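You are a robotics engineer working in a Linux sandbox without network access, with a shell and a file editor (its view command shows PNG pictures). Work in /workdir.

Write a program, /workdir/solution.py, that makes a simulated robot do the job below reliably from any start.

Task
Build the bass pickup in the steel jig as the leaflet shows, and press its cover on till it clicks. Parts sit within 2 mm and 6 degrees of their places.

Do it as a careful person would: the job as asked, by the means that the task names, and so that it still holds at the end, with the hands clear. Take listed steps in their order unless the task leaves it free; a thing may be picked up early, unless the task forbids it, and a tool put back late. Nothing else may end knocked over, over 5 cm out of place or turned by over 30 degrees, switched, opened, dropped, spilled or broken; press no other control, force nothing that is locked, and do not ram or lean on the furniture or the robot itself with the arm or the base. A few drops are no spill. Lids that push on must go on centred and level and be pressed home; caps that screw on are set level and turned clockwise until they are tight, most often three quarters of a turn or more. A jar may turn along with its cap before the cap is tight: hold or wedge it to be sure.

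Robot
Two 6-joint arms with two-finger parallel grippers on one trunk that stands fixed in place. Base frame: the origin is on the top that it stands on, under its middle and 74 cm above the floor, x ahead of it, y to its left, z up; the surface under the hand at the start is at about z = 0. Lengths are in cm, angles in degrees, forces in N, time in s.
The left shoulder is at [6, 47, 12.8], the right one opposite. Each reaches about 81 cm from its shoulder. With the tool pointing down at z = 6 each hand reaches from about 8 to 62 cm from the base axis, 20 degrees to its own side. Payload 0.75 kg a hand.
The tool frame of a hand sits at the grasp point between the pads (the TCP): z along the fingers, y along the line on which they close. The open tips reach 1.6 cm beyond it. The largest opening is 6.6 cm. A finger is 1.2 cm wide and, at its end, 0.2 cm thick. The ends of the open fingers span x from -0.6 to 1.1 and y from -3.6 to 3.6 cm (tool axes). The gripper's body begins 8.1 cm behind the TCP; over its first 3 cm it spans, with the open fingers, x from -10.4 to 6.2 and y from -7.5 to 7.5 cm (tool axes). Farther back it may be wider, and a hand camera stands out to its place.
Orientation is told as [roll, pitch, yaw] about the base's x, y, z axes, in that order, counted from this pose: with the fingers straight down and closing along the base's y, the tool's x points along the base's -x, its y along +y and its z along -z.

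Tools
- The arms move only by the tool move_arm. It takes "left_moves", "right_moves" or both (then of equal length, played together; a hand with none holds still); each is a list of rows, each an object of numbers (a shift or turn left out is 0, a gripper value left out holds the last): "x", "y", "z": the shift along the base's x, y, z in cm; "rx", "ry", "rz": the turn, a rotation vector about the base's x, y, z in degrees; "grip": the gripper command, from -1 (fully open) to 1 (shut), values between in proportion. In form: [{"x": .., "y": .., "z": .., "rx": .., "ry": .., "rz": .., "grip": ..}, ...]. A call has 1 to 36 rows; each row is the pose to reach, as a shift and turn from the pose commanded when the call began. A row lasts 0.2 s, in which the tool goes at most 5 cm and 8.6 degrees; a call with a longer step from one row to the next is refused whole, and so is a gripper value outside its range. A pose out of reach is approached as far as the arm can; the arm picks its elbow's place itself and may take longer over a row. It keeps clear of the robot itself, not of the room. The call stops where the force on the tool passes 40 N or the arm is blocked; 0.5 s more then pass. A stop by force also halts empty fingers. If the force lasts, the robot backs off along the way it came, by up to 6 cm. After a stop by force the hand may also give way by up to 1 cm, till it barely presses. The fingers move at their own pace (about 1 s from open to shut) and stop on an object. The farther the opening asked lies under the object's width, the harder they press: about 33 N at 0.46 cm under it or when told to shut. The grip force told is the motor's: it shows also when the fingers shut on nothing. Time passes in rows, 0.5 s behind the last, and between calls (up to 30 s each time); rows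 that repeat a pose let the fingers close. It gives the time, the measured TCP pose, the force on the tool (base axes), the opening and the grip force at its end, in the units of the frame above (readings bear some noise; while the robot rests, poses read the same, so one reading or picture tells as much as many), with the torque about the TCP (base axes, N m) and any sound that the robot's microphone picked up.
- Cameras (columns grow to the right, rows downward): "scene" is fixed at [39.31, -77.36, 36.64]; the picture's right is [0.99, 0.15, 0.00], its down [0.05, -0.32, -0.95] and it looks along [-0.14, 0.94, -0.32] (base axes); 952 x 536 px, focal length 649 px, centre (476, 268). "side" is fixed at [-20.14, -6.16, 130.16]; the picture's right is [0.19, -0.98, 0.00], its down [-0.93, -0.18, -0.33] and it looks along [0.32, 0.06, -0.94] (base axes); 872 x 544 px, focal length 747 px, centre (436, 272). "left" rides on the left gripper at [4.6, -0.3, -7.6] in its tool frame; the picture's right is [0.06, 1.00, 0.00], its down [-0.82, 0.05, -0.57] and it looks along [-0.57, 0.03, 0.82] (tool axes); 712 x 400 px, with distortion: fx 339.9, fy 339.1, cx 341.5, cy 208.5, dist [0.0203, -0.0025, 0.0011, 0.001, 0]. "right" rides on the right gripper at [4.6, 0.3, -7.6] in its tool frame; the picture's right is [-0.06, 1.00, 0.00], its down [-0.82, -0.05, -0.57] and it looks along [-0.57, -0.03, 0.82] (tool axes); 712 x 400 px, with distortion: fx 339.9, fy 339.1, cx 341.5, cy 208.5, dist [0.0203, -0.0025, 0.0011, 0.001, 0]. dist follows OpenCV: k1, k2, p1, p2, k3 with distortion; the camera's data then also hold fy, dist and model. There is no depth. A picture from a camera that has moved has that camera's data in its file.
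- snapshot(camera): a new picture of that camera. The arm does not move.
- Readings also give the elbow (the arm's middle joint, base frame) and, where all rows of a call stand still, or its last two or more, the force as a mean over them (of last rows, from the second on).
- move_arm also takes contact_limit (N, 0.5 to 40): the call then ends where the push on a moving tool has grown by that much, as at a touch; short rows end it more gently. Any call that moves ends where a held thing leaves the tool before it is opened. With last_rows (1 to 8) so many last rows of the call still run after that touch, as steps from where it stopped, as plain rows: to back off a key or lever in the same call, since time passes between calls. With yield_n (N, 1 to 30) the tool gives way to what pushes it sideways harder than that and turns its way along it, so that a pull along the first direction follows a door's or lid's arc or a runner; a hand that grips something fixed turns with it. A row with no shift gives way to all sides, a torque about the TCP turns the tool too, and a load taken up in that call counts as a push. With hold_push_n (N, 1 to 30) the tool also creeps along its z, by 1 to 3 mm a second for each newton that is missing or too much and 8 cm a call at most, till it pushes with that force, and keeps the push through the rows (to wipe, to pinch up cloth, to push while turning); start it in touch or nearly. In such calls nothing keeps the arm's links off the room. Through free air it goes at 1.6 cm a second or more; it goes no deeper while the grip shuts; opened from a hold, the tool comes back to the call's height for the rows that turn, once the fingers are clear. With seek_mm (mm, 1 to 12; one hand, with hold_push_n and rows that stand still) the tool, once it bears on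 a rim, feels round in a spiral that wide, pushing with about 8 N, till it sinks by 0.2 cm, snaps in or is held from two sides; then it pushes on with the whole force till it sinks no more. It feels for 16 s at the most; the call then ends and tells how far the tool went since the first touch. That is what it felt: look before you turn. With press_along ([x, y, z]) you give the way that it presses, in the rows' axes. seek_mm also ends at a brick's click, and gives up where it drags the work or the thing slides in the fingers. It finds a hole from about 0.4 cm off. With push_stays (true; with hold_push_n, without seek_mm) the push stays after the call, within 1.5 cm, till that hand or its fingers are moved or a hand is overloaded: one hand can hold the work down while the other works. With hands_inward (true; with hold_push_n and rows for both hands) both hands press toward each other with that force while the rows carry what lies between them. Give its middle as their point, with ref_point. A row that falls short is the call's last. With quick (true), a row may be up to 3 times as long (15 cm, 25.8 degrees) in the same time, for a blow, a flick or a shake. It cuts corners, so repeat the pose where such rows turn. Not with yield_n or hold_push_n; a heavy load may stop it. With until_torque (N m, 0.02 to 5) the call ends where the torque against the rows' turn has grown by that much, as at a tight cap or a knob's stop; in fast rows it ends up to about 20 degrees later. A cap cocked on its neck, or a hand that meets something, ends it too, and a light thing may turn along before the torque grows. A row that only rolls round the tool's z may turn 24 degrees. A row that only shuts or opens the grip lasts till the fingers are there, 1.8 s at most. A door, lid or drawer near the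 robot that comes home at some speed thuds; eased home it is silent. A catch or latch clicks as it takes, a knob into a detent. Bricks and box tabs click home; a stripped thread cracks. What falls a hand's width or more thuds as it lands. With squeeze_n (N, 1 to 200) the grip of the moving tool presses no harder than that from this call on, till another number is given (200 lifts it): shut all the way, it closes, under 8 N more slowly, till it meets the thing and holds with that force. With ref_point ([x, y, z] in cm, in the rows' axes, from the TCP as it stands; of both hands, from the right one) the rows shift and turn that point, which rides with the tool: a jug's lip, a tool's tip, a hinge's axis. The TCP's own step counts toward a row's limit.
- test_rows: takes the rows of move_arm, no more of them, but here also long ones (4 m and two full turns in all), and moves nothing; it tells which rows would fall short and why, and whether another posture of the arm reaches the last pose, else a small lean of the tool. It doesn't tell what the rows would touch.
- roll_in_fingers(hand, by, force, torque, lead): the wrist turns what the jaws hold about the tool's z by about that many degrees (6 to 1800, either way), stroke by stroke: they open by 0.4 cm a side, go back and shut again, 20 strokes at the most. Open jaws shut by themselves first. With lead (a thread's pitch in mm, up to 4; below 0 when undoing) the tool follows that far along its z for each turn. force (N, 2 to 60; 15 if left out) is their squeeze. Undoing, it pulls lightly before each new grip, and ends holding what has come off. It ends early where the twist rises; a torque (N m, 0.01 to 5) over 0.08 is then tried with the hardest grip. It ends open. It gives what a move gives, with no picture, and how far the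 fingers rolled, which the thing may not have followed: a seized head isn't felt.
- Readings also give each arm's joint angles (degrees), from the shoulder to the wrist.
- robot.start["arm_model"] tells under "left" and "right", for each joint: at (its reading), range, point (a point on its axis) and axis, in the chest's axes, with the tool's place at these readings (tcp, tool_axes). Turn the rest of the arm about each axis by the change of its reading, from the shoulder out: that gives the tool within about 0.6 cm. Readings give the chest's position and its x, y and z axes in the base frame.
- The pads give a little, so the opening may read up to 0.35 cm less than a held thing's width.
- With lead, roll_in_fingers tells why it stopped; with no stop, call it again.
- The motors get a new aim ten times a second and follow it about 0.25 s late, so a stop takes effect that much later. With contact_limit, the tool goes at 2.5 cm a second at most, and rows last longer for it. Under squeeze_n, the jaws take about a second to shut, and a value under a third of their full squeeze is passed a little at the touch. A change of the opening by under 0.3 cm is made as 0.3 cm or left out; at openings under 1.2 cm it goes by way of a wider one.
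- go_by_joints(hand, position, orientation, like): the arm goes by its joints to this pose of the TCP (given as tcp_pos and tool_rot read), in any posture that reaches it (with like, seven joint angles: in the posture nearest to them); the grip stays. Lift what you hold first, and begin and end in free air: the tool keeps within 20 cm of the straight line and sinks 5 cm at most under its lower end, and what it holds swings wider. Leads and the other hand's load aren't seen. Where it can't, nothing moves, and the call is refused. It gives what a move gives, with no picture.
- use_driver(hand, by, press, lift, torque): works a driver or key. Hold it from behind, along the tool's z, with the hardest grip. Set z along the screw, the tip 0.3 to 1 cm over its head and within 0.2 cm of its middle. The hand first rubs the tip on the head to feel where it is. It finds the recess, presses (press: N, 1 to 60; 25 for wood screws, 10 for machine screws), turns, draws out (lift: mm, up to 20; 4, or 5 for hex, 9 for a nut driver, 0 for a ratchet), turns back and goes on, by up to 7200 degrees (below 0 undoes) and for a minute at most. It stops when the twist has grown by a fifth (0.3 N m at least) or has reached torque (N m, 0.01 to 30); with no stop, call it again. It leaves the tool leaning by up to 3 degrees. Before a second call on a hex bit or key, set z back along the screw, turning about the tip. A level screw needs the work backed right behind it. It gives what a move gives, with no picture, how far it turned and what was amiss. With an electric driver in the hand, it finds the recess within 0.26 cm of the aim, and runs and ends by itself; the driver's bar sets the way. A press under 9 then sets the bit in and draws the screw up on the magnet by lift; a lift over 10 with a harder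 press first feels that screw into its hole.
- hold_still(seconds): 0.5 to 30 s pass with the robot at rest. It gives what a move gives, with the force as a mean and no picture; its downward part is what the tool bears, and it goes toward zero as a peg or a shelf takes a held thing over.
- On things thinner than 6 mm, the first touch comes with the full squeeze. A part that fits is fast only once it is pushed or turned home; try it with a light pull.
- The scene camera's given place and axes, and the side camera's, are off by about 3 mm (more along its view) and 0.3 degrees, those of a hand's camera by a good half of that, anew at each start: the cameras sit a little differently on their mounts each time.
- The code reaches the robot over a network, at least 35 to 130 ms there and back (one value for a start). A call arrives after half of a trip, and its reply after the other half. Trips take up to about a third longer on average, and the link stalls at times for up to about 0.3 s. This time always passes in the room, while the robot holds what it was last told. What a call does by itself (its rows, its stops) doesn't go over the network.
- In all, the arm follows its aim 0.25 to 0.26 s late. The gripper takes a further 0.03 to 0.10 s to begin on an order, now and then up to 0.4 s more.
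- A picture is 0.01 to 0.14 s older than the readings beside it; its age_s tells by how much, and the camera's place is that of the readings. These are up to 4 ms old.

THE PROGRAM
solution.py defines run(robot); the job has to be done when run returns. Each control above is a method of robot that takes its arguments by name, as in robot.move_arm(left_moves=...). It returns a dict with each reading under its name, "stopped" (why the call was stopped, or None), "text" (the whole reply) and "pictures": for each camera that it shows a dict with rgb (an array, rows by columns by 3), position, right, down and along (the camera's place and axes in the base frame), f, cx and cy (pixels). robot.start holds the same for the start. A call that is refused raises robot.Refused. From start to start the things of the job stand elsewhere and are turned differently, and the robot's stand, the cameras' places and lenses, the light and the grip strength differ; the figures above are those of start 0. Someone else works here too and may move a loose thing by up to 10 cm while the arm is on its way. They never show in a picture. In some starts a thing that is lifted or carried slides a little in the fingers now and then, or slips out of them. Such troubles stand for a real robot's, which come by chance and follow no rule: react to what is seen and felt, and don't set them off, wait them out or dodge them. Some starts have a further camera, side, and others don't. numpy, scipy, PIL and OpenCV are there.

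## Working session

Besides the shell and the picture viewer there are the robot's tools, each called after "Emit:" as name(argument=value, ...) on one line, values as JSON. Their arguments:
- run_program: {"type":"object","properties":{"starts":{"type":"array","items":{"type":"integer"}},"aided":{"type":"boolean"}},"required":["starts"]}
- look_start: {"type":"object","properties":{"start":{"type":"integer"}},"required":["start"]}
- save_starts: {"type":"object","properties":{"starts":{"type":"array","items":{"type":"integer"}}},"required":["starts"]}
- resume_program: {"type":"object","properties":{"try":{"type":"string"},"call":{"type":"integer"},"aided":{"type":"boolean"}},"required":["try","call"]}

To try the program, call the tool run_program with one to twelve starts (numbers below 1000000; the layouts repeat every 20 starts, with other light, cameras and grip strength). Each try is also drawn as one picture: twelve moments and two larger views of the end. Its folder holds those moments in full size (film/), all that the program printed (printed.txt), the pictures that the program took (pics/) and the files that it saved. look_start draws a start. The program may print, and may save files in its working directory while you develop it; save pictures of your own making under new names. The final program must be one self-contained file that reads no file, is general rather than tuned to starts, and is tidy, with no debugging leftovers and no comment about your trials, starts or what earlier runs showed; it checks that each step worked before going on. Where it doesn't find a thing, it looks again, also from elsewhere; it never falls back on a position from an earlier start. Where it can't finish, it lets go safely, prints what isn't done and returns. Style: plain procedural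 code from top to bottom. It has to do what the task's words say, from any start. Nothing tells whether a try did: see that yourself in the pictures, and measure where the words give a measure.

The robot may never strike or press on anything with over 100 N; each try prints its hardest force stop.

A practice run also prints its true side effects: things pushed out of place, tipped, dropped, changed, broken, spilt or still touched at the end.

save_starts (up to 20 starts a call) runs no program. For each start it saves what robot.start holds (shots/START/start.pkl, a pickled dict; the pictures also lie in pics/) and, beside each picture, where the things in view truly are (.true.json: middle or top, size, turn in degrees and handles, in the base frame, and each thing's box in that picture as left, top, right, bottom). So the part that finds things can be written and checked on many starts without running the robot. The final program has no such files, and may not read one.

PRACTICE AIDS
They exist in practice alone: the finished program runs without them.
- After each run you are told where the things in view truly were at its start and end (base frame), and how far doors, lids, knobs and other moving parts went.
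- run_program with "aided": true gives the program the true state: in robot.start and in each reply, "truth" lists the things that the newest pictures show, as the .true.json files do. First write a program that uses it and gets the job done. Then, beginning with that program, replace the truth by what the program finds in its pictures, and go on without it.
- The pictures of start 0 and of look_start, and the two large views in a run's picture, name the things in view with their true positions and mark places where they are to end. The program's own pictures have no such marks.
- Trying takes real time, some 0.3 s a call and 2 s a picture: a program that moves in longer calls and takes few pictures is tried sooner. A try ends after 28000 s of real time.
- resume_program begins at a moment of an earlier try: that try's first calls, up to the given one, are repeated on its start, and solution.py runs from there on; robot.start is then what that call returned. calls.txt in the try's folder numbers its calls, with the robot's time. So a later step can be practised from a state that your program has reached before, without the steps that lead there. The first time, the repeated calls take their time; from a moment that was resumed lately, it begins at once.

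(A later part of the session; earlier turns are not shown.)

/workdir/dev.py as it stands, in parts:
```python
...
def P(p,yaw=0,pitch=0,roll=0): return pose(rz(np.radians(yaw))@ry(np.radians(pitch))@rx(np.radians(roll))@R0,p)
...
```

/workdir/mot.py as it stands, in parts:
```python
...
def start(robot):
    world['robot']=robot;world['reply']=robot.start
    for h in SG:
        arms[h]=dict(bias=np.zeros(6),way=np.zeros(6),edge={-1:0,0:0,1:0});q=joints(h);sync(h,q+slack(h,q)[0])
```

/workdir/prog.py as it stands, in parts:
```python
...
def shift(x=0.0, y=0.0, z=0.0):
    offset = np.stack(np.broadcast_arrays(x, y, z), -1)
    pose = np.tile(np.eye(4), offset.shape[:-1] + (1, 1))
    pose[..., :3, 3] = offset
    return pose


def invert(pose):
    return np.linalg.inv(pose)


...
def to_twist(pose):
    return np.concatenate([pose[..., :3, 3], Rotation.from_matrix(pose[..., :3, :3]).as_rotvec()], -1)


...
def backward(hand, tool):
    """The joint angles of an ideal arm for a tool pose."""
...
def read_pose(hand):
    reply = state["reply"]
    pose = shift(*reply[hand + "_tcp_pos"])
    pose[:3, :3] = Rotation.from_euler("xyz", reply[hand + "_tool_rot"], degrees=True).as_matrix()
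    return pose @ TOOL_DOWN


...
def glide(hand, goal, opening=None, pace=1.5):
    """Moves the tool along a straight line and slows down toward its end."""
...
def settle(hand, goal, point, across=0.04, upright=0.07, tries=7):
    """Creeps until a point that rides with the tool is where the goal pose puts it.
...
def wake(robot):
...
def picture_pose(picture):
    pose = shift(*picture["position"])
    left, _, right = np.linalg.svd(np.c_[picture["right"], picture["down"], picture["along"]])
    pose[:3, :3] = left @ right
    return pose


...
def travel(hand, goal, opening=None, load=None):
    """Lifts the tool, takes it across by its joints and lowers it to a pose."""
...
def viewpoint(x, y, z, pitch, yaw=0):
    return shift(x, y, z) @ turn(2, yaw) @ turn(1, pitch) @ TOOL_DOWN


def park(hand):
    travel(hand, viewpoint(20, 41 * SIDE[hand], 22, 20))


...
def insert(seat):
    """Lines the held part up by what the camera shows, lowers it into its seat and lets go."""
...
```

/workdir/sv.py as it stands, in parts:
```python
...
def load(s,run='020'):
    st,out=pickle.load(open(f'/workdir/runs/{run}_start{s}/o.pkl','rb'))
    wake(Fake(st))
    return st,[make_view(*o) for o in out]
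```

View /workdir/tmp/v.png

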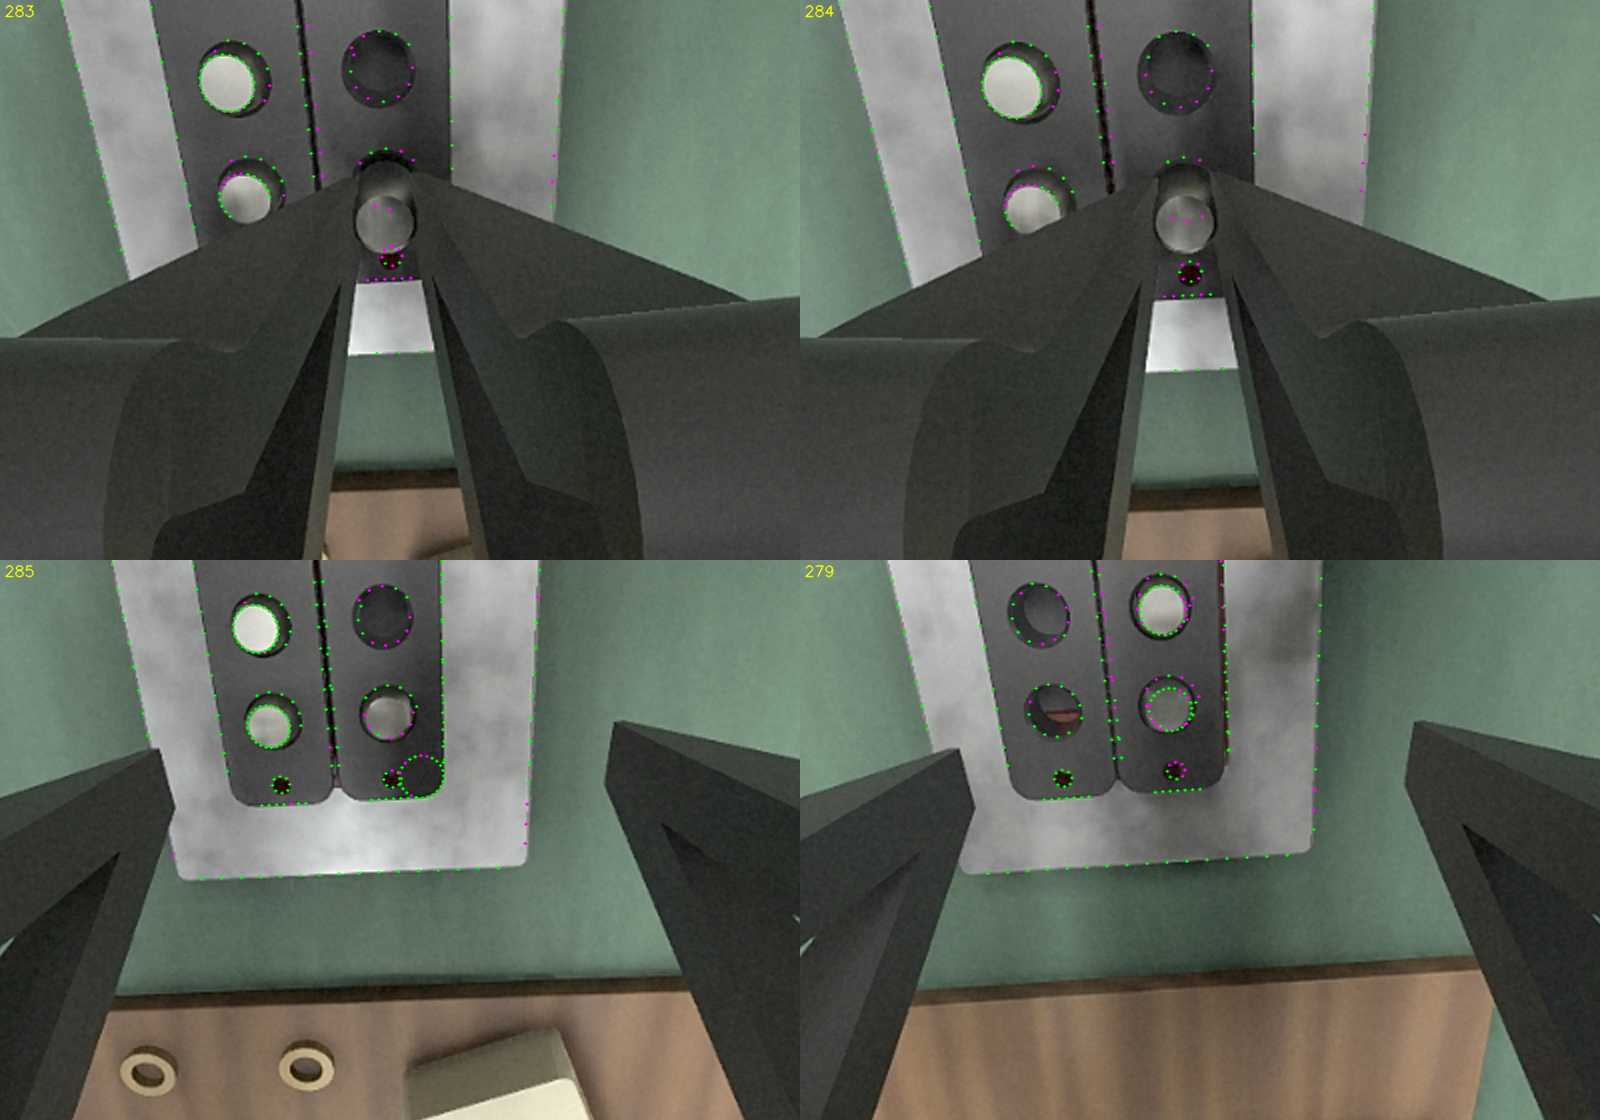

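```bash
cd /workdir; for s in 0 10; do echo == $s; grep -E "PART|TROUBLE|seated|picked|place|REPLY|looked|searched" runs/022_start$s/log.txt | cut -c1-150 | uniq -c -f3 | cut -c5- | grep -v searched | head -80; done
```

```text
== 0
  1  141 #76 v29 PART plate 0
  1  170 #84 v31  picked left w 4.53 pinch [-3.93  0.    0.64] axis [ 0.  0. -1.] q [ 27.  18. 105.   6.  57. -66.]
  1  210 #109 v38  seated plate mm [-0.5 -0.4  1. ] deg [-1.   0.3 -0.4] sh 1.00/72 | est-true [-0.2  0.   0.1] tilt 1/0
  1  210 #109 v38 PART bar 0
  1  226 #117 v40  picked left w 1.08 pinch [0.03 0.   0.35] axis [ 0.  0. -1.] q [ 47.   4. 125.   3.  52. 135.]
  1  288 #163 v53  seated bar mm [-0.2 -0.5  0.1] deg [ 0.  -0.5  0. ] sh 0.86/193 | est-true [-0.2  0.   0. ] tilt 1/0
  1  288 #163 v53 PART bar 1
  1  303 #171 v55  picked left w 1.08 pinch [-0.04  0.    0.48] axis [-0.  0. -1.] q [ 53.  -1. 132.   4.  50. 140.]
  1  368 #223 v75  seated bar mm [-0.1  0.2 -0.4] deg [-0.2  0.9  0. ] sh 0.82/246 | est-true [-0.3  0.1 -0. ] tilt 1/0
  1  368 #223 v75 PART coil 0
  1  388 #233 v77  picked left w 2.14 pinch [-1.07 -0.    0.91] axis [-0. -0. -1.] q [ 29. -14. 146.  19.  44. 126.]
  1  409 #247 v82  seated coil mm [-0.2  0.5  1.1] deg [-0.   0.5  0. ] sh 0.93/122 | est-true [-0.3  0.1  0.1] tilt 0/0
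  1  409 #247 v82 PART coil 1
  1  428 #256 v84  picked left w 2.14 pinch [-1.05  0.01  0.86] axis [-0.  0. -1.] q [50. 36. 76. -6. 82. 57.]
  1  461 #279 v91  seated coil mm [-0.1  0.8  0.6] deg [-0.4 -0.1 -0.1] sh 0.91/124 | est-true [-0.2 -0.   0. ] tilt 0/0
  1  461 #279 v91 PART pole 0
  1  483 #289 v93  picked right w 0.81 pinch [ 0.04 -0.    1.25] axis [-0.14 -0.   -0.99] q [ 59.  -3. 136.   7.  50.  52.]
  1  534 #324 v103  seated pole mm [ 0.  -0.2 -1.8] deg [-0.  0.  0.] sh 0.67/182 | est-true [-0.3  0.1 -0.2] tilt 0/0
  1  534 #324 v103 PART pole 1
  1  551 #333 v105  picked right w 0.76 pinch [0.01 0.01 1.33] axis [-0.14  0.   -0.99] q [ 62.   3. 129.   7.  51.  55.]
  1  579 #350 v109  seated pole mm [ 2.4 -0.3 11.7] deg [ 0.5  2.8 -0. ] sh 0.71/266 | est-true [-0.3  0.3  1.2] tilt 3/0
  1  579 #350 v109 TROUBLE in inspect the pole sits badly
  1  598 #362 v113 TROUBLE in pick_up the fingers missed the pole
  1  612 #369 v115  looked about [28.63  0.32  7.32] co[42.4 -8.6  2.1]0.95 po[ 18.1 -32.3   0.9]0.71 po[ 33.6 -13.8   1.8]0.71 po[ 42.1 -15.6   1.8]0.71 
  1  629 #377 v117  picked right w 0.81 pinch [0.  0.  1.3] axis [-0.14  0.   -0.99] q [ 51. -10. 144.  -1.  53.   3.]
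  1  750 #463 v134  seated pole mm [ 0.1 -0.  -1.8] deg [0. 0. 0.] sh 0.62/284 | est-true [-0.4 -0.  -0.2] tilt 0/0
  1  750 #463 v134 PART pole 2
  1  770 #473 v136  picked right w 0.81 pinch [-0.04 -0.    1.31] axis [-0.14 -0.   -0.99] q [48. 26. 91.  5. 67. 44.]
  1  833 #518 v147  seated pole mm [ 0.1 -0.  -1.9] deg [0. 0. 0.] sh 0.64/362 | est-true [-0.4 -0.  -0.2] tilt 0/0
  1  833 #518 v147 PART pole 3
  1  855 #528 v149  picked right w 0.78 pinch [0.01 0.   1.25] axis [-0.14  0.   -0.99] q [ 45.  35.  76.  -8.  73. -45.]
  1  888 #546 v153  seated pole mm [ 0.  -0.  -0.6] deg [-0. -0. -0.] sh 0.68/423 | est-true [-0.3  0.1 -0.1] tilt 0/0
  1  888 #546 v153 PART pole 4
  1  908 #556 v155  picked right w 0.78 pinch [0.02 0.   1.34] axis [-0.14  0.   -0.99] q [ 35.  14. 110.   3.  61.  30.]
  1  937 #574 v160  seated pole mm [2.6 0.7 3.7] deg [-0.3 -5.4 -0. ] sh 0.65/247 | est-true [-0.3  0.1  0.4] tilt 5/0
  1  937 #574 v160 TROUBLE in inspect the pole sits badly
  1  958 #584 v162  picked right w 0.76 pinch [0.02 0.   1.35] axis [-0.14  0.   -0.99] q [ 63.  41.  59.  -1.  79. -29.]
  1  985 #598 v166  seated pole mm [ 0.   0.1 -0.5] deg [-0.  0.  0.] sh 0.69/235 | est-true [-0.3  0.  -0. ] tilt 0/0
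  1  985 #598 v166 PART pole 5
  1 1003 #607 v168  picked right w 0.81 pinch [0.06 0.   1.32] axis [-0.14  0.   -0.99] q [ 40.  21. 100.   4.  64.  36.]
  1 1045 #633 v175  seated pole mm [2.1 0.2 4. ] deg [-1.3 -5.7  0. ] sh 0.92/24 | est-true [-0.2  0.2  0.4] tilt 6/0
  1 1045 #633 v175 TROUBLE in inspect the pole sits badly
  1 1068 #644 v177  picked right w 0.78 pinch [-0.06 -0.    1.29] axis [-0.14 -0.   -0.99] q [ 65.  44.  53.  -3.  80. -27.]
  1 1094 #658 v181  seated pole mm [ 0.   0.  -0.8] deg [ 0. -0. -0.] sh 0.75/342 | est-true [-0.3 -0.1 -0.1] tilt 0/0
  1 1094 #658 v181 PART pole 6
  1 1113 #667 v183  picked right w 0.81 pinch [0.03 0.   1.24] axis [-0.14  0.   -0.99] q [34. 26. 91.  3. 68. 30.]
  1 1138 #681 v187  seated pole mm [ 2.1 -0.1  4.5] deg [-2. -3.  0.] sh 0.64/434 | est-true [-0.1  0.3  0.4] tilt 4/0
  1 1138 #681 v187 TROUBLE in inspect the pole sits badly
  1 1152 #689 v189  picked right w 0.78 pinch [-0.05  0.    1.28] axis [-0.14  0.   -0.99] q [ 64.  38.  67.   2.  63. 151.]
  1 1297 #796 v207 REPLY move_arm stopped in row 4 (right hand): the held thing left the tool; the commanded pose is now the measured one []
  1 1302 #798 v207 TROUBLE in send the right arm was stopped: stopped in row 4 (right hand): the held thing left the tool; the commanded pose is now the m
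  1 1314 #805 v209  looked about [30.5   2.76  9.32] co[42.4 -8.6  2.1]0.95 po[36.6 -1.9  0.8]0.53 po[36.   3.6  0.8]0.51
  1 1341 #816 v213  looked about [37.25 -2.05  0.24] co[42.4 -8.6  2.1]0.95 po[36.   3.6  0.8]0.51 po[37.4  3.7  1. ]0.50 ly[37.8 -2.   0.4]0.69
  1 1341 #816 v213 TROUBLE in approach the pole is not where it was
  2 1349 #819 v214 TROUBLE in plan_grasp neither hand can take the pole where it lies
  1 1384 #833 v217 TROUBLE in pick_up the fingers missed the pole
  1 1397 #840 v219  looked about [37.72  4.39  2.8 ] co[42.4 -8.6  2.1]0.95 po[36.9  3.6  0.7]0.51 ly[37.7 -2.   0.5]0.69
  1 1415 #849 v221 TROUBLE in pick_up the fingers missed the pole
  1 1424 #855 v223  looked about [37.78  3.75  2.94] co[42.4 -8.6  2.1]0.95 ly[37.7 -2.   0.5]0.69 po[36.9  3.6  1.2]0.52
  1 1443 #865 v225 TROUBLE in pick_up the fingers missed the pole
  1 1452 #871 v227  looked about [37.89  3.72  2.76] co[42.4 -8.6  2.1]0.95 ly[37.7 -2.   0.5]0.69 ly[37.1  3.8  0.5]0.61 po[36.5 -1.   0.7]0.50
  1 1463 #875 v228 TROUBLE in plan_grasp neither hand can take the pole where it lies
  1 1490 #888 v230 TROUBLE in pick_up the fingers missed the pole
  1 1499 #894 v232  looked about [37.49  3.67  3.58] co[42.4 -8.6  2.1]0.95 ly[37.7 -2.   0.5]0.69 po[37.1 -1.3 -0.1]0.50 po[36.2  3.3  0.9]0.52 po[37.4  
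  1 1513 #902 v236  looked about [37.38  3.66  0.68] co[42.4 -8.6  2.1]0.95 ly[37.7 -2.   0.5]0.69 po[37.1 -1.2 -0.1]0.64 po[36.2  3.3  0.9]0.54
  1 1513 #902 v236 TROUBLE in approach the pole is not where it was
  1 1513 #902 v236 TROUBLE in plan_grasp neither hand can take the pole where it lies
  1 1533 #913 v238 TROUBLE in pick_up the fingers missed the pole
  1 1545 #919 v240  looked about [37.57  3.83  2.81] co[42.4 -8.6  2.1]0.95 ly[37.7 -2.   0.5]0.71 po[37.1 -1.2 -0.1]0.64 po[37.4  3.9  1. ]0.59
  1 1545 #919 v240 TROUBLE in plan_grasp neither hand can take the pole where it lies
  1 1561 #927 v242 TROUBLE in pick_up the fingers missed the pole
  1 1571 #933 v244  looked about [37.86  3.73  2.85] co[42.4 -8.6  2.1]0.95 ly[37.7 -2.   0.5]0.71 po[37.1 -1.2 -0.1]0.64 po[36.9  3.6  1.2]0.54
== 10
  1  130 #73 v27 PART plate 0
  1  160 #84 v29  picked left w 4.51 pinch [-3.97  0.01  0.52] axis [ 0.01  0.01 -1.  ] q [ 30.  32.  82.  -1.  66. 119.]
  1  188 #109 v43  seated plate mm [ 0.3 -0.2 -0.3] deg [-0.2 -0.6  0.1] sh 1.00/71 | est-true [-0.1  0.   0. ] tilt 1/0
  1  188 #109 v43 PART bar 0
  1  203 #117 v45  picked left w 1.07 pinch [ 0.01 -0.    0.39] axis [ 0. -0. -1.] q [ 43.   1. 130.  -1.  50. 132.]
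  1  225 #132 v51  seated bar mm [-0.1 -0.1 -0.1] deg [-0.6 -0.4  0.4] sh 0.98/54 | est-true [-0.1 -0.   0. ] tilt 1/0
  1  225 #132 v51 PART bar 1
  2  225 #132 v51 TROUBLE in plan_grasp neither hand can take the bar where it lies
  1  250 #146 v55  picked left w 1.07 pinch [-0.01 -0.    0.34] axis [ 0. -0. -1.] q [ 37.   6. 122.  -1.  52. 126.]
  1  292 #175 v63  seated bar mm [0.2 0.5 0.3] deg [-0.2 -0.  -0. ] sh 0.98/54 | est-true [-0.1  0.   0. ] tilt 0/0
  1  292 #175 v63 PART coil 0
  1  311 #185 v65  picked left w 2.15 pinch [-0.96  0.    0.87] axis [-0.  0. -1.] q [ 39.  18. 104.  -0.  57. 113.]
  1  336 #204 v73  seated coil mm [-0.4 -0.8  1.1] deg [0.  0.8 0. ] sh 0.97/118 | est-true [-0.2  0.1  0.1] tilt 1/0
  1  336 #204 v73 PART coil 1
  1  359 #214 v75  picked left w 2.15 pinch [-0.96  0.    0.93] axis [-0.  0. -1.] q [  15.  -10.  144.   11.   46. -111.]
  1  394 #235 v80  seated coil mm [0.2 0.5 0.3] deg [-0.4  0.   0.3] sh 0.86/148 | est-true [-0. -0. -0.] tilt 0/0
  1  394 #235 v80 PART pole 0
  1  419 #249 v84  picked right w 0.81 pinch [ 0.   -0.    1.33] axis [-0.28 -0.   -0.96] q [ 49.   2. 132.  16.  57.  40.]
  1  441 #262 v88  seated pole mm [-0.  -0.2 -0.6] deg [-0.  0. -0.] sh 0.74/200 | est-true [-0.2 -0.  -0.1] tilt 0/0
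  1  441 #262 v88 PART pole 1
  1  457 #271 v90  picked right w 0.81 pinch [0.05 0.   1.35] axis [-0.28  0.   -0.96] q [ 47.   8. 123.  15.  60.  39.]
  1  480 #285 v94  seated pole mm [ 0.1 -0.2 -2.5] deg [-0.  0.  0.] sh 0.77/275 | est-true [-0.2 -0.1 -0.3] tilt 0/0
  1  480 #285 v94 PART pole 2
  1  498 #295 v96  picked right w 0.81 pinch [ 0.03 -0.    1.36] axis [-0.28 -0.   -0.96] q [ 38.   8. 123.  12.  62.  31.]
  1  528 #315 v101  seated pole mm [ 0.  -0.2 -0.8] deg [-0.  0. -0.] sh 0.76/369 | est-true [-0.1 -0.  -0.1] tilt 0/0
  1  528 #315 v101 PART pole 3
  1  546 #325 v103  picked right w 0.78 pinch [0.01 0.   1.37] axis [-0.4   0.   -0.91] q [36. 36. 77. 15. 87. 32.]
  1  571 #340 v107  seated pole mm [ 0.1 -0.  -1.1] deg [-0. -0. -0.] sh 0.79/424 | est-true [-0.1 -0.1 -0.1] tilt 0/0
  1  571 #340 v107 PART pole 4
  1  588 #349 v109  picked right w 0.78 pinch [-0.02  0.    1.34] axis [-0.28 -0.   -0.96] q [35. 38. 72. 11. 83. 33.]
  1  723 #454 v136 TROUBLE in insert the pole does not go into its seat
  1  723 #454 v136  place pole [45.  4.] -90
  1  748 #466 v138  picked right w 0.78 pinch [ 0.02 -0.    1.44] axis [-0.41 -0.   -0.91] q [ 49.  49.  53.  14.  56. 148.]
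  1  770 #481 v142  seated pole mm [-0.   0.3  2.3] deg [0. 0. 0.] sh 0.72/341 | est-true [-0.1 -0.1  0.2] tilt 0/0
  1  770 #481 v142 PART pole 5
  1  795 #493 v144  picked right w 0.78 pinch [-0.05  0.01  1.33] axis [-0.28  0.01 -0.96] q [ 42.  45.  59. -15.  80. -75.]
  1  835 #519 v150  seated pole mm [0.2 0.2 0.2] deg [ 0. -0.  0.] sh 0.74/426 | est-true [-0.1 -0.   0. ] tilt 0/0
  1  835 #519 v150 PART pole 6
  1  860 #529 v153  looked about [25.02 -0.81  0.67] co[41.9 -7.   2.2]0.95 po[24.9 -2.5  0.4]0.53 po[ 35.9 -20.9   0.9]0.53 po[ 37.  -21.2   0.7]0.58 po[
  1  860 #529 v153 TROUBLE in approach the pole is not where it was
  5  867 #532 v154 TROUBLE in plan_grasp neither hand can take the pole where it lies
  1  891 #542 v158  looked about [24.91 -2.51  0.42] co[41.9 -7.   2.2]0.95 po[ 35.9 -20.9   0.9]0.53 po[ 36.1 -21.5  -0.2]0.58 po[25.  -1.8  0. ]0.62
  1  891 #542 v158 TROUBLE in approach the pole is not where it was
  1  915 #552 v162  looked about [25.   -2.   -0.18] co[41.9 -7.   2.2]0.95 po[ 35.9 -20.9   0.9]0.53 po[ 36.1 -21.5  -0.2]0.58 ly[25.  -2.8  0.5]0.69
  1  915 #552 v162 TROUBLE in approach the pole is not where it was
  1  915 #552 v162 TROUBLE in plan_grasp neither hand can take the pole where it lies
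  1  938 #563 v164 TROUBLE in pick_up the fingers missed the pole
  1  953 #570 v166  looked about [ 35.15 -20.66   2.66] co[41.9 -7.   2.2]0.95 po[ 35.9 -21.3  -0. ]0.58 ly[24.9 -2.7  0.6]0.69
  1  973 #580 v170  looked about [ 35.65 -21.01  -0.04] co[41.9 -7.   2.2]0.95 ly[25.  -2.7  0.6]0.69 ly[ 35.3 -21.    0.5]0.63
  1  973 #580 v170 TROUBLE in approach the pole is not where it was
  1  998 #593 v172  picked left w 0.81 pinch [-0.06 -0.02  0.62] axis [-0.6  -0.01 -0.8 ] q [ 65.  25. 106.  41.  18. 122.]
  1  998 #593 v172  place pole [23.  2.] -90
  1 1038 #609 v174  picked left w 0.81 pinch [0.03 0.   1.26] axis [-0.14  0.   -0.99] q [ 71.  38.  73.  -3.  77. -19.]
  1 1087 #642 v183  seated pole mm [-2.7  0.4  3.1] deg [-1.1  5.1 -0. ] sh 0.75/371 | est-true [-0.1 -0.1  0.3] tilt 5/0
  1 1087 #642 v183 TROUBLE in inspect the pole sits badly
  1 1108 #653 v185  picked left w 0.81 pinch [0.03 0.   1.28] axis [-0.14  0.   -0.99] q [ 53.  33.  74.  -2.  76. -22.]
  1 1153 #687 v200  seated pole mm [-0.1  0.1 -1.9] deg [ 0. -0. -0.] sh 0.68/373 | est-true [-0.   0.1 -0.2] tilt 0/0
  1 1153 #687 v200 PART pole 7
  1 1176 #698 v202  picked right w 0.81 pinch [-0.07 -0.    0.52] axis [-0.59  0.   -0.81] q [ 23.  13. 126.  59.  39.  67.]
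  1 1176 #698 v202  place pole [ 35. -24.] 0
  1 1208 #711 v204  picked right w 0.81 pinch [-0.03 -0.    1.36] axis [-0.41 -0.   -0.91] q [31. 27. 95. 14. 79. 26.]
  1 1240 #732 v209  seated pole mm [ 0.1 -0.1  0.5] deg [ 0. -0.  0.] sh 0.78/517 | est-true [-0.1 -0.   0. ] tilt 0/0
  1 1240 #732 v209 PART cover 0
  1 1259 #741 v211  picked right w 5.0 pinch [-3.16  0.    1.5 ] axis [ 0.14  0.   -0.99] q [49. 30. 83. -0. 58. 10.]
  1 1283 #757 v215  seated cover mm [ 0.1 -0.6  2.6] deg [ 0.1 -0.5  0.3] sh 1.00/52 | est-true [-0.1 -0.2  0.1] tilt 1/0
  1 1283 #757 v215 PART press 0
```

```bash
cd /workdir; for s in 0 10 3 9; do tail -1 runs/022_start$s/printed.txt; wc -l runs/022_start$s/calls.txt; grep -c snapshot runs/022_start$s/calls.txt; ls runs/022_start$s/pics | wc -l; done; ls runs | tr '\n' ' '; du -sh runs; df -h . | tail -1; ls runs/022_start10/pics | head; free -g
```

```text
end t 1576.5 real 2891 built 11
934 runs/022_start0/calls.txt
245
498
end t 1342.7 real 2178 built 14
783 runs/022_start10/calls.txt
219
446
end t 3950.6 real 11146 built 3
2405 runs/022_start3/calls.txt
421
850
end t 2651.7 real 5204 built 9
1847 runs/022_start9/calls.txt
525
1058
002_start0 003_start19 004_start0 005_start15 005_start16 006_start15 006_start16 007_start15 008_start16 009_start6 010_start0 011_start0 012_start0 013_start0 014_start0 015_start0 016_start0 017_start0 018_start0 019_start0 020_start10 020_start13 020_start14 020_start3 020_start6 020_start8 021_start0 021_start9 022_start0 022_start10 022_start3 022_start9 1.9G	runs
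/dev/vda        252G  3.4G   78G   5% /
000_left.json
000_left.png
000_right.json
000_right.png
000_scene.json
000_scene.png
000_side.json
000_side.png
005_left.json
005_left.png
               total        used        free      shared  buff/cache   available
Mem:               3           0           3           0           0           3
Swap:              0           0           0
```

```bash
cd /workdir; awk '$1>=1138 && $1<=1315' runs/022_start0/log.txt | grep -v "settle mm" | cut -c1-150 | head -70; grep -E "REPLY|picked|TROUBLE" runs/022_start3/log.txt | cut -c1-150 | head -20
```

```text
1138 #681 v187  seated pole mm [ 2.1 -0.1  4.5] deg [-2. -3.  0.] sh 0.64/434 | est-true [-0.1  0.3  0.4] tilt 4/0
1138 #681 v187 TROUBLE in inspect the pole sits badly
1141 #683 v188   again 0.04 pole [30.92  4.16  4.14] sh 0.79/24 | est-true [-0.2  0.3  0.4] tilt 4/0
1144 #685 v189   again 0.01 pole [30.93  4.16  4.15] sh 0.79/24 | est-true [-0.2  0.3  0.5] tilt 4/0
1152 #689 v189  picked right w 0.78 pinch [-0.05  0.    1.28] axis [-0.14  0.   -0.99] q [ 64.  38.  67.   2.  63. 151.]
1156 #691 v190    held mm [ 2.3 -4.7  0.6] deg [-0.4 -9.9 -0. ] sh 0.85/22 pinch [-0.07  0.46  1.25] w 0.78
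1156 #691 v190   aim side 1.86 h 2.43 work [-0.2  0.4  1.3] sh 0.71/233 | est-true [-0.6  0.1  0.5] tilt 10/4 F [0.5, 0.5, -0.3]
1156 #691 v190    lift 0.24
1165 #698 v191   aim side 0.05 h 1.80 work [-0.   0.3 -0.2] sh 0.66/222 | est-true [-0.6 -0.   0.5] tilt 1/10 F [10.0, 15.6, 7.4]
1176 #705 v192   aim side 0.20 h 1.74 work [-0.3  0.2  0.2] sh 0.66/206 | est-true [-0.6  0.2  0.4] tilt 1/2 F [1.6, 6.7, 6.4]
1184 #711 v193   aim side 0.16 h 1.71 work [0.1 0.3 0.1] sh 0.75/223 | est-true [-0.7  0.1  0.4] tilt 1/0 F [3.2, 4.6, 4.4]
1193 #717 v194   aim side 0.02 h 1.63 work [0.7 0.1 0.8] sh 0.68/223 | est-true [-0.7  0.2  0.4] tilt 1/1 F [6.1, 10.5, 5.8]
1196 #719 v195   aim side 0.10 h 1.61 work [0.7 0.4 1. ] sh 0.70/224 | est-true [-0.7  0.2  0.4] tilt 1/2 F [-1.3, -2.2, 4.9]
1200 #722 v196    held mm [ 3.   4.5 -0.1] deg [  0.1 -10.1   0. ] sh 0.76/21 pinch [-0.14  0.01  1.31] w 0.81
1200 #722 v196   aim side 2.63 h 1.32 work [0.1 0.8 1.2] sh 0.74/203 | est-true [-0.2  0.2  0.3] tilt 11/11 F [-4.6, -6.3, -5.2]
1200 #722 v196    lift 0.24
1211 #729 v197   aim side 0.92 h 1.58 work [ 0.3  0.2 -0.5] sh 0.55/236 | est-true [-0.4  0.1  0.3] tilt 0/14 F [8.4, -4.5, -0.3]
1220 #736 v198   aim side 0.73 h 1.54 work [ 0.3  0.2 -0.2] sh 0.58/226 | est-true [-0.4  0.1  0.3] tilt 0/13 F [8.3, -0.8, 0.2]
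1230 #743 v199   aim side 0.56 h 1.63 work [ 0.2  0.1 -0.5] sh 0.54/224 | est-true [-0.4  0.1  0.4] tilt 0/13 F [11.2, 6.8, 2.7]
1238 #750 v200   aim side 0.64 h 1.57 work [ 0.1  0.4 -0.5] sh 0.56/223 | est-true [-0.3 -0.1  0.3] tilt 1/15 F [12.7, 9.6, 2.8]
1247 #757 v201   aim side 0.67 h 1.54 work [ 0.4  0.4 -0.4] sh 0.57/220 | est-true [-0.3 -0.   0.4] tilt 0/15 F [14.0, 10.0, 3.7]
1252 #760 v202    held mm [-0.2 -0.1 -0.1] deg [ 0.   0.8 -0. ] sh 0.80/20 pinch [-0.14  0.02  1.31] w 0.81
1252 #760 v202   aim side 1.31 h 1.06 work [0.2 0.3 0.5] sh 0.62/226 | est-true [-0.4 -0.   0.3] tilt 2/13 F [-3.1, -6.1, -4.8]
1252 #760 v202    lift 0.24
1262 #767 v203   aim side 0.77 h 1.62 work [ 0.2  0.4 -0.6] sh 0.55/216 | est-true [-0.4 -0.1  0.3] tilt 1/17 F [11.6, 4.7, 3.8]
1271 #774 v204   aim side 0.77 h 1.44 work [0.3 0.4 0. ] sh 0.53/230 | est-true [-0.4 -0.   0.3] tilt 0/18 F [8.5, -1.7, -0.9]
1280 #781 v205   aim side 0.65 h 1.53 work [ 0.1  0.5 -0.3] sh 0.53/226 | est-true [-0.4  0.   0.4] tilt 0/19 F [5.3, -2.8, -0.6]
1288 #788 v206   aim side 0.58 h 1.56 work [ 0.1  0.7 -0.3] sh 0.57/225 | est-true [-0.4 -0.1  0.3] tilt 0/21 F [9.4, 3.4, 2.6]
1297 #795 v207   aim side 0.55 h 1.63 work [ 0.2  0.8 -0.6] sh 0.52/223 | est-true [-0.5 -0.   0.4] tilt 1/22 F [14.6, 10.7, 5.4]
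1297 #796 v207 REPLY move_arm stopped in row 4 (right hand): the held thing left the tool; the commanded pose is now the measured one []
1302 #798 v207 TROUBLE in send the right arm was stopped: stopped in row 4 (right hand): the held thing left the tool; the commanded pose is now the m
1314 #805 v209  looked about [30.5   2.76  9.32] co[42.4 -8.6  2.1]0.95 po[36.6 -1.9  0.8]0.53 po[36.   3.6  0.8]0.51
 147 #72 v25  picked left w 4.52 pinch [-4.   -0.    0.63] axis [-0.14 -0.   -0.99] q [  19.    2.  131.    6.   43. -106.]
 211 #111 v33  picked left w 1.09 pinch [ 0.07 -0.    0.46] axis [-0. -0. -1.] q [ 74.  -8. 138.   3.  50. -18.]
 249 #132 v39  picked left w 1.09 pinch [-0.01 -0.    0.33] axis [ 0. -0. -1.] q [ 64.  -6. 137.   2.  49. 152.]
 295 #159 v45  picked left w 2.12 pinch [-1.03  0.    0.94] axis [-0.  0. -1.] q [ 47.   1. 129.   5.  52. 134.]
 357 #212 v65 TROUBLE in inspect the coil sits badly
 377 #223 v67  picked left w 2.14 pinch [-0.89  0.    0.71] axis [ 0.01  0.   -1.  ] q [ 72.  23.  92.   6.  60. 160.]
 377 #224 v67 REPLY move_arm stopped in row 7 (left hand): the held thing left the tool; the commanded pose is now the measured one []
 381 #226 v67 TROUBLE in send the left arm was stopped: stopped in row 7 (left hand): the held thing left the tool; the commanded pose is now the meas
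 410 #241 v71  picked left w 2.14 pinch [-1.   -0.    0.81] axis [ 0. -0. -1.] q [ 59.  -2. 132.   2.  50. 148.]
 410 #242 v71 REPLY move_arm stopped in row 13 (left hand): the held thing left the tool; the commanded pose is now the measured one []
 416 #244 v71 TROUBLE in send the left arm was stopped: stopped in row 13 (left hand): the held thing left the tool; the commanded pose is now the mea
 448 #261 v75  picked left w 2.12 pinch [-1.05  0.    0.97] axis [-0.  0. -1.] q [ 63.   8. 118.  12.  44. 151.]
 800 #484 v111 TROUBLE in insert the coil does not go into its seat
 839 #500 v113  picked left w 2.14 pinch [-1.03  0.    1.01] axis [-0.  0. -1.] q [  15.  -10.  144.    3.   47. -136.]
1204 #727 v150 TROUBLE in insert the coil does not go into its seat
1231 #740 v152  picked left w 2.14 pinch [-1.01  0.    0.89] axis [-0.  0. -1.] q [ 17.  -9. 143.   4.  47. 135.]
1584 #963 v188 TROUBLE in insert the coil does not go into its seat
1621 #978 v190  picked left w 2.14 pinch [-0.97  0.    0.95] axis [-0.  0. -1.] q [  16.  -10.  144.    3.   47. -135.]
1984 #1205 v227 TROUBLE in insert the coil does not go into its seat
2020 #1220 v229  picked left w 2.14 pinch [-1.02  0.01  0.93] axis [-0.  0. -1.] q [  15.  -10.  144.    4.   46. -138.]
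```

```bash
cd /workdir; cat solution.py; cat > exp1.py <<'E'
import numpy as np,prog as P,time
def body(robot):
    P.wake(robot);S=P.state
    S['jig']=np.array([25,-2,90.])
    P.park('right');h='left';S['working']=h
    rng=np.random.default_rng(0)
    base=P.viewpoint(24,-2,9,0,90)
    P.travel(h,base)
    def pos(): return P.read_pose(h)
    def d(a,b): t=P.to_twist(P.invert(a)@b);return '%s %s'%(np.round((b-a)[:3,3]*10,1),np.round(np.degrees(t[3:]),2))
    for i in range(10):
        goal=P.shift(*rng.normal(0,0.15,3))@base
        if i%3==0: P.glide(h,P.shift(z=1)@goal);P.glide(h,goal,pace=0.6)
        m=P.settle(h,goal,P.PINCH,tries=3)
        A=pos();t0=S['reply']['time']
        r=robot.snapshot(camera=h)
        if i==0: print(list(r),r['text'][:300])
        C=P.picture_pose(r['pictures'][h])@P.invert(P.arms[h]['mount'])
        line='miss %s pic-move %s'%(np.round(m[:3]*10,1),d(A,C))
        if h+'_tcp_pos' in r: S['reply']=r;line+=' snap-move %s dt %.1f'%(d(A,pos()),r['time']-t0)
        S['reply']=robot.hold_still(seconds=1.0);line+=' hold-move '+d(A,pos())
        print(line, r['pictures'][h]['position'])
E
cat > solution.py <<'E'
import sys;sys.path.insert(0,'/workdir')
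import exp1
def run(robot): exp1.body(robot)
E
```

```text
import sys;sys.path.insert(0,'/workdir')
import harness
def run(robot): harness.go(robot)
```

Emit:
run_program(starts=[9])

```text
start 9: the program ran to its end; ended at 78 s after 61 calls; force stops 0; side effects: none; picture: runs/023_start9/film.png
truly, at the start (base frame, cm): base plate middle [32.2, 25.3, 1.8], turned -4.0 degrees; ferrite bar middle [17.2, 18.5, 2.0], turned -90.0 degrees; wound coil middle [21.3, 28.0, 1.1], turned 0.0 degrees; ferrite bar middle [21.8, 18.5, 2.0], turned -90.0 degrees; wound coil middle [18.2, 11.0, 1.6], turned 25.0 degrees; pole piece middle [28.0, -12.9, 0.9], turned 77.0 degrees; pole piece middle [11.3, -20.7, 0.9], turned -59.0 degrees; pole piece middle [10.6, -25.1, 0.9], turned -22.0 degrees; pole piece middle [20.0, -35.1, 0.9], turned 32.0 degrees; pole piece middle [40.3, -14.2, 0.9], turned -160.0 degrees; pole piece middle [29.5, -29.7, 1.8], turned 11.0 degrees; pole piece middle [25.6, -30.2, 1.8], turned -87.0 degrees; pole piece middle [38.6, -28.5, 1.8], turned 141.0 degrees; pickup cover middle [29.9, -20.4, 2.1], turned -70.0 degrees; pole board middle [27.0, -22.5, 0.7], turned -90.0 degrees; leaflet middle [52.5, -2.0, 13.3], turned -90.0 degrees
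truly, at the end (base frame, cm): base plate middle [32.2, 25.3, 1.8], turned -4.0 degrees; ferrite bar middle [17.2, 18.5, 2.0], turned -90.0 degrees; wound coil middle [21.3, 28.0, 1.1], turned 0.0 degrees; ferrite bar middle [21.8, 18.5, 2.0], turned -90.0 degrees; wound coil middle [18.2, 11.0, 1.6], turned 25.0 degrees; pole piece middle [28.0, -12.9, 0.9], turned 77.0 degrees; pole piece middle [11.3, -20.7, 0.9], turned -59.0 degrees; pole piece middle [10.6, -25.1, 0.9], turned -22.0 degrees; pole piece middle [20.0, -35.1, 0.9], turned 32.0 degrees; pole piece middle [40.3, -14.2, 0.9], turned -160.0 degrees; pole piece middle [29.5, -29.7, 1.8], turned 11.0 degrees; pole piece middle [25.6, -30.2, 1.8], turned -87.0 degrees; pole piece middle [38.6, -28.5, 1.8], turned 141.0 degrees; pickup cover middle [29.9, -20.4, 2.1], turned -70.0 degrees; steel pickup jig middle [25.0, -2.0, 1.0], turned -90.0 degrees; coil board middle [27.0, 18.5, 0.8], turned -90.0 degrees
['stopped', 'text', 'taken', 'pictures'] taken
miss [ 0.5 -0.2 -0.2] pic-move [-1.   0.4 -0.3] [-0.09  0.    0.02] hold-move [ 0.2 -0.2  0.3] [-0.   0.1 -0.1] [24.24 -6.7  16.68]
miss [-0.8 -0.5  1.8] pic-move [-1.1  0.3  0.1] [-0.12  0.02  0.01] hold-move [-0.2  0.2 -0.2] [-0.1 -0.   0. ] [24.31 -6.72 16.48]
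miss [-0.3 -0.4 -0. ] pic-move [-1.3  0.4 -0.2] [-0.14 -0.04  0.06] hold-move [ 0.2 -0.2  0.4] [-0.  0. -0.] [24.47 -6.52 16.46]
miss [ 0.5 -0.8  0.7] pic-move [-0.9  0.4 -0.2] [-0.06 -0.03  0.04] hold-move [ 0.1 -0.2  0.2] [ 0.1 -0.  -0. ] [24.01 -6.72 16.5 ]
miss [ 0.2 -0.6  2.4] pic-move [-1.2  0.5 -0.2] [-0.1   0.    0.04] hold-move [0.  0.2 0. ] [-0. -0. -0.] [23.86 -6.68 16.13]
miss [-0.6  1.3 -0.6] pic-move [-1.1  0.4 -0. ] [-0.07  0.01  0.04] hold-move [-0.1  0.1 -0.2] [0. 0. 0.] [24.14 -6.82 16.64]
miss [ 0.2 -0.1 -2.1] pic-move [-1.2  0.3 -0.1] [-0.14  0.01  0.01] hold-move [ 0.  -0.3  0.5] [0.  0.1 0. ] [24.28 -6.57 16.75]
miss [-0.2  0.4  0.1] pic-move [-1.1  0.3 -0.2] [-0.1   0.03  0.05] hold-move [ 0.2 -0.1  0.4] [0.  0.1 0. ] [24.46 -6.82 16.62]
miss [ 0.5 -1.4  1.8] pic-move [-1.3  0.2  0.2] [-0.15 -0.04  0.02] hold-move [ 0.  -0.1  0.3] [-0.  0. -0.] [24.34 -6.55 16.32]
miss [-0.1  0.3  0. ] pic-move [-1.1  0.4 -0.2] [-0.08 -0.04  0.1 ] hold-move [-0.2  0.2 -0.4] [ 0.  -0.1  0.1] [24.1  -6.8  16.59]
```

```bash
cd /workdir; cat dev.py | head -60; cat > t16.py <<'E'
import pickle,glob,numpy as np,prog as P
np.set_printoptions(suppress=True,precision=3,linewidth=200)
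for f in sorted(glob.glob('shots/*/start.pkl'))[:10]:
    s=pickle.load(open(f,'rb'));P.state['reply']=s
    out=[]
    for h in P.SIDE:
        M=P.invert(P.read_pose(h))@P.picture_pose(s['pictures'][h]);out+=[M[:3,3],np.degrees(P.to_twist(M)[3:])]
    print(f.split('/')[1],*out)
E
python3 t16.py
```

```text
from kin import *
import pickle,time
S={}
def init(robot):
    S['r']=robot;s=robot.start;S['last']=s;S['log']=[];S['moves']=[]
    S['cmd']={h:readT(s,h) for h in SG}
    S['mount']={}
    for h,y in (('left',-1),('right',1)):
        S['mount'][h]=mount(h)
def mount(h):
    y=-1 if h=='left' else 1
    r=np.array([-0.0594*y,0.9982,0.0]);a=np.array([-0.5735,-0.0341*y,0.8185]);a/=np.linalg.norm(a);r-=a*(a@r);r/=np.linalg.norm(r)
    return pose(np.c_[r,np.cross(a,r),a],[4.6,0.3*y,-7.6])
def rows_to(T0,Ts,grip=None):
    rows=[]
    for T in Ts:
        r=dict(zip(('x','y','z','rx','ry','rz'),map(float,list(T[:3,3]-T0[:3,3])+list(Rot.from_matrix(T[:3,:3]@T0[:3,:3].T).as_rotvec(degrees=True)))))
        if grip is not None:r['grip']=grip
        rows.append(r)
    return rows
def play(h,Ts,grip=None,**kw):
    while Ts:
        n=1
        while n<min(36,len(Ts)) and np.degrees(Rot.from_matrix(Ts[n][:3,:3]@S['cmd'][h][:3,:3].T).magnitude())<110: n+=1
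        r=S['r'].move_arm(**{h+'_moves':rows_to(S['cmd'][h],Ts[:n],grip)},**kw)
        S['cmd'][h]=Ts[n-1];S['last']=r;Ts=Ts[n:]
        S['moves'].append((h,S['cmd'][h],{k:v for k,v in r.items() if k not in('pictures','truth')}))
        if r['stopped']: print('STOPPED',r['stopped'],r['text'][:300])
    return r
def goj(h,T,grip=None,hold=1,**kw):
    q0=ik(h,S['cmd'][h]);q1=ik(h,T);n=1
    while True:
        Ts=[fk(h,q0+(q1-q0)*i/n) for i in range(n+1)]
        if all(np.linalg.norm(a[:3,3]-b[:3,3])<4 and np.degrees(Rot.from_matrix(a[:3,:3]@b[:3,:3].T).magnitude())<7.2 for a,b in zip(Ts,Ts[1:])):break
        n+=1
    return play(h,Ts[1:]+[T]*hold,grip,**kw)
def go(h,T,grip=None,hold=1,step=3,**kw):
    T0=S['cmd'][h];d=T[:3,3]-T0[:3,3];rv=Rot.from_matrix(T[:3,:3]@T0[:3,:3].T).as_rotvec()
    n=int(max(1,np.ceil(np.linalg.norm(d)/step),np.ceil(np.degrees(np.linalg.norm(rv))/8)))
    Ts=[pose(Rot.from_rotvec(rv*i/n).as_matrix()@T0[:3,:3],T0[:3,3]+d*i/n) for i in range(1,n+1)]
    return play(h,Ts+[T]*hold,grip,**kw)
def P(p,yaw=0,pitch=0,roll=0): return pose(rz(np.radians(yaw))@ry(np.radians(pitch))@rx(np.radians(roll))@R0,p)
def snap(c,tag=''):
    r=S['r'].snapshot(camera=c)
    S['log'].append(dict(tag=tag,cam=c,pic=r['pictures'][c],read={k:v for k,v in S['last'].items() if k not in('pictures','truth')},truth=r.get('truth'),cmd={h:S['cmd'][h].copy() for h in SG}))
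    return r['pictures'][c]
def save(): pickle.dump((S['log'],S['moves']),open('log.pkl','wb'))
def lookat(h,c,dist,yaw,pitch,roll=0,row=120):
    T=P([0,0,0],yaw,pitch,roll);C=T@S['mount'][h]
    d=C[:3,:3]@np.array([0,(row-208)/340,1]);d/=np.linalg.norm(d)
    T[:3,3]=np.array(c)-d*dist-C[:3,3]
    return T
def ok(h,T):
    q=ik(h,T)
    return abs(q[5])<170 and abs(q[3])<120 and 15<q[4]<123 and q[1]<68 and 20<q[2]<170
0 [ 4.623 -0.33  -7.612] [-28.049 -26.461  83.633] [ 4.659  0.282 -7.628] [-26.865 -28.487  90.213]
1 [ 4.663 -0.274 -7.59 ] [-28.04  -26.425  83.614] [ 4.653  0.29  -7.631] [-26.97  -28.468  90.161]
10 [ 4.583 -0.21  -7.601] [-28.012 -26.584  83.704] [ 4.635  0.296 -7.633] [-26.84  -28.636  90.22 ]
11 [ 4.712 -0.259 -7.58 ] [-28.197 -26.584  83.641] [ 4.65   0.304 -7.619] [-26.97  -28.669  90.295]
12 [ 4.623 -0.314 -7.611] [-28.176 -26.385  83.651] [ 4.616  0.275 -7.624] [-26.875 -28.485  90.287]
13 [ 4.6   -0.26  -7.587] [-28.033 -26.472  83.646] [ 4.613  0.268 -7.671] [-26.871 -28.636  90.175]
14 [ 4.613 -0.285 -7.618] [-28.107 -26.394  83.583] [ 4.623  0.272 -7.602] [-26.857 -28.573  90.18 ]
15 [ 4.716 -0.324 -7.602] [-27.984 -26.452  83.49 ] [ 4.654  0.253 -7.66 ] [-26.761 -28.536  90.061]
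16 [ 4.64  -0.227 -7.589] [-28.081 -26.405  83.671] [ 4.653  0.275 -7.624] [-26.894 -28.447  90.19 ]
17 [ 4.593 -0.251 -7.591] [-27.958 -26.455  83.656] [ 4.653  0.278 -7.621] [-26.787 -28.529  90.222]
```

```bash
cd /workdir; cat > t16.py <<'E'
import pickle,glob,numpy as np,prog as P
np.set_printoptions(suppress=True,precision=2,linewidth=200)
for run in ('006_start15','007_start15'):
    L=pickle.load(open(f'runs/{run}/log.pkl','rb'))[0]
    s=pickle.load(open('shots/15/start.pkl','rb'));P.state['reply']=s
    for h in P.SIDE:
        M=P.invert(P.read_pose(h))@P.picture_pose(s['pictures'][h]);print('start',h,M[:3,3]*10,np.degrees(P.to_twist(M)[3:]))
    for e in L[:24]:
        h=e['cam']
        if h not in P.SIDE: continue
        P.state['reply']=e['read'];T=P.read_pose(h);M=P.invert(T)@P.picture_pose(e['pic'])
        print(h,M[:3,3]*10,np.degrees(P.to_twist(M)[3:]),P.backward(h,T).round(0),np.array(e['read'][h+'_joint angles'])[[0,1,3,4,5,6]]-P.backward(h,T))
s=pickle.load(open('shots/9/start.pkl','rb'));P.state['reply']=s
for h in P.SIDE:
    M=P.invert(P.read_pose(h))@P.picture_pose(s['pictures'][h]);print('start9',h,M[:3,3]*10,np.degrees(P.to_twist(M)[3:]))
E
python3 t16.py
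```

```text
Traceback (most recent call last):
  File "/workdir/t16.py", line 4, in <module>
    L=pickle.load(open(f'runs/{run}/log.pkl','rb'))[0]
                  ~~~~^^^^^^^^^^^^^^^^^^^^^^^^^^^^
FileNotFoundError: [Errno 2] No such file or directory: 'runs/006_start15/log.pkl'
```

```bash
cd /workdir; sed -i "s/'006_start15',//" t16.py; python3 t16.py
```

```text
Traceback (most recent call last):
  File "/workdir/t16.py", line 4, in <module>
    L=pickle.load(open(f'runs/{run}/log.pkl','rb'))[0]
                  ~~~~^^^^^^^^^^^^^^^^^^^^^^^^^^^^
FileNotFoundError: [Errno 2] No such file or directory: 'runs/0/log.pkl'
```

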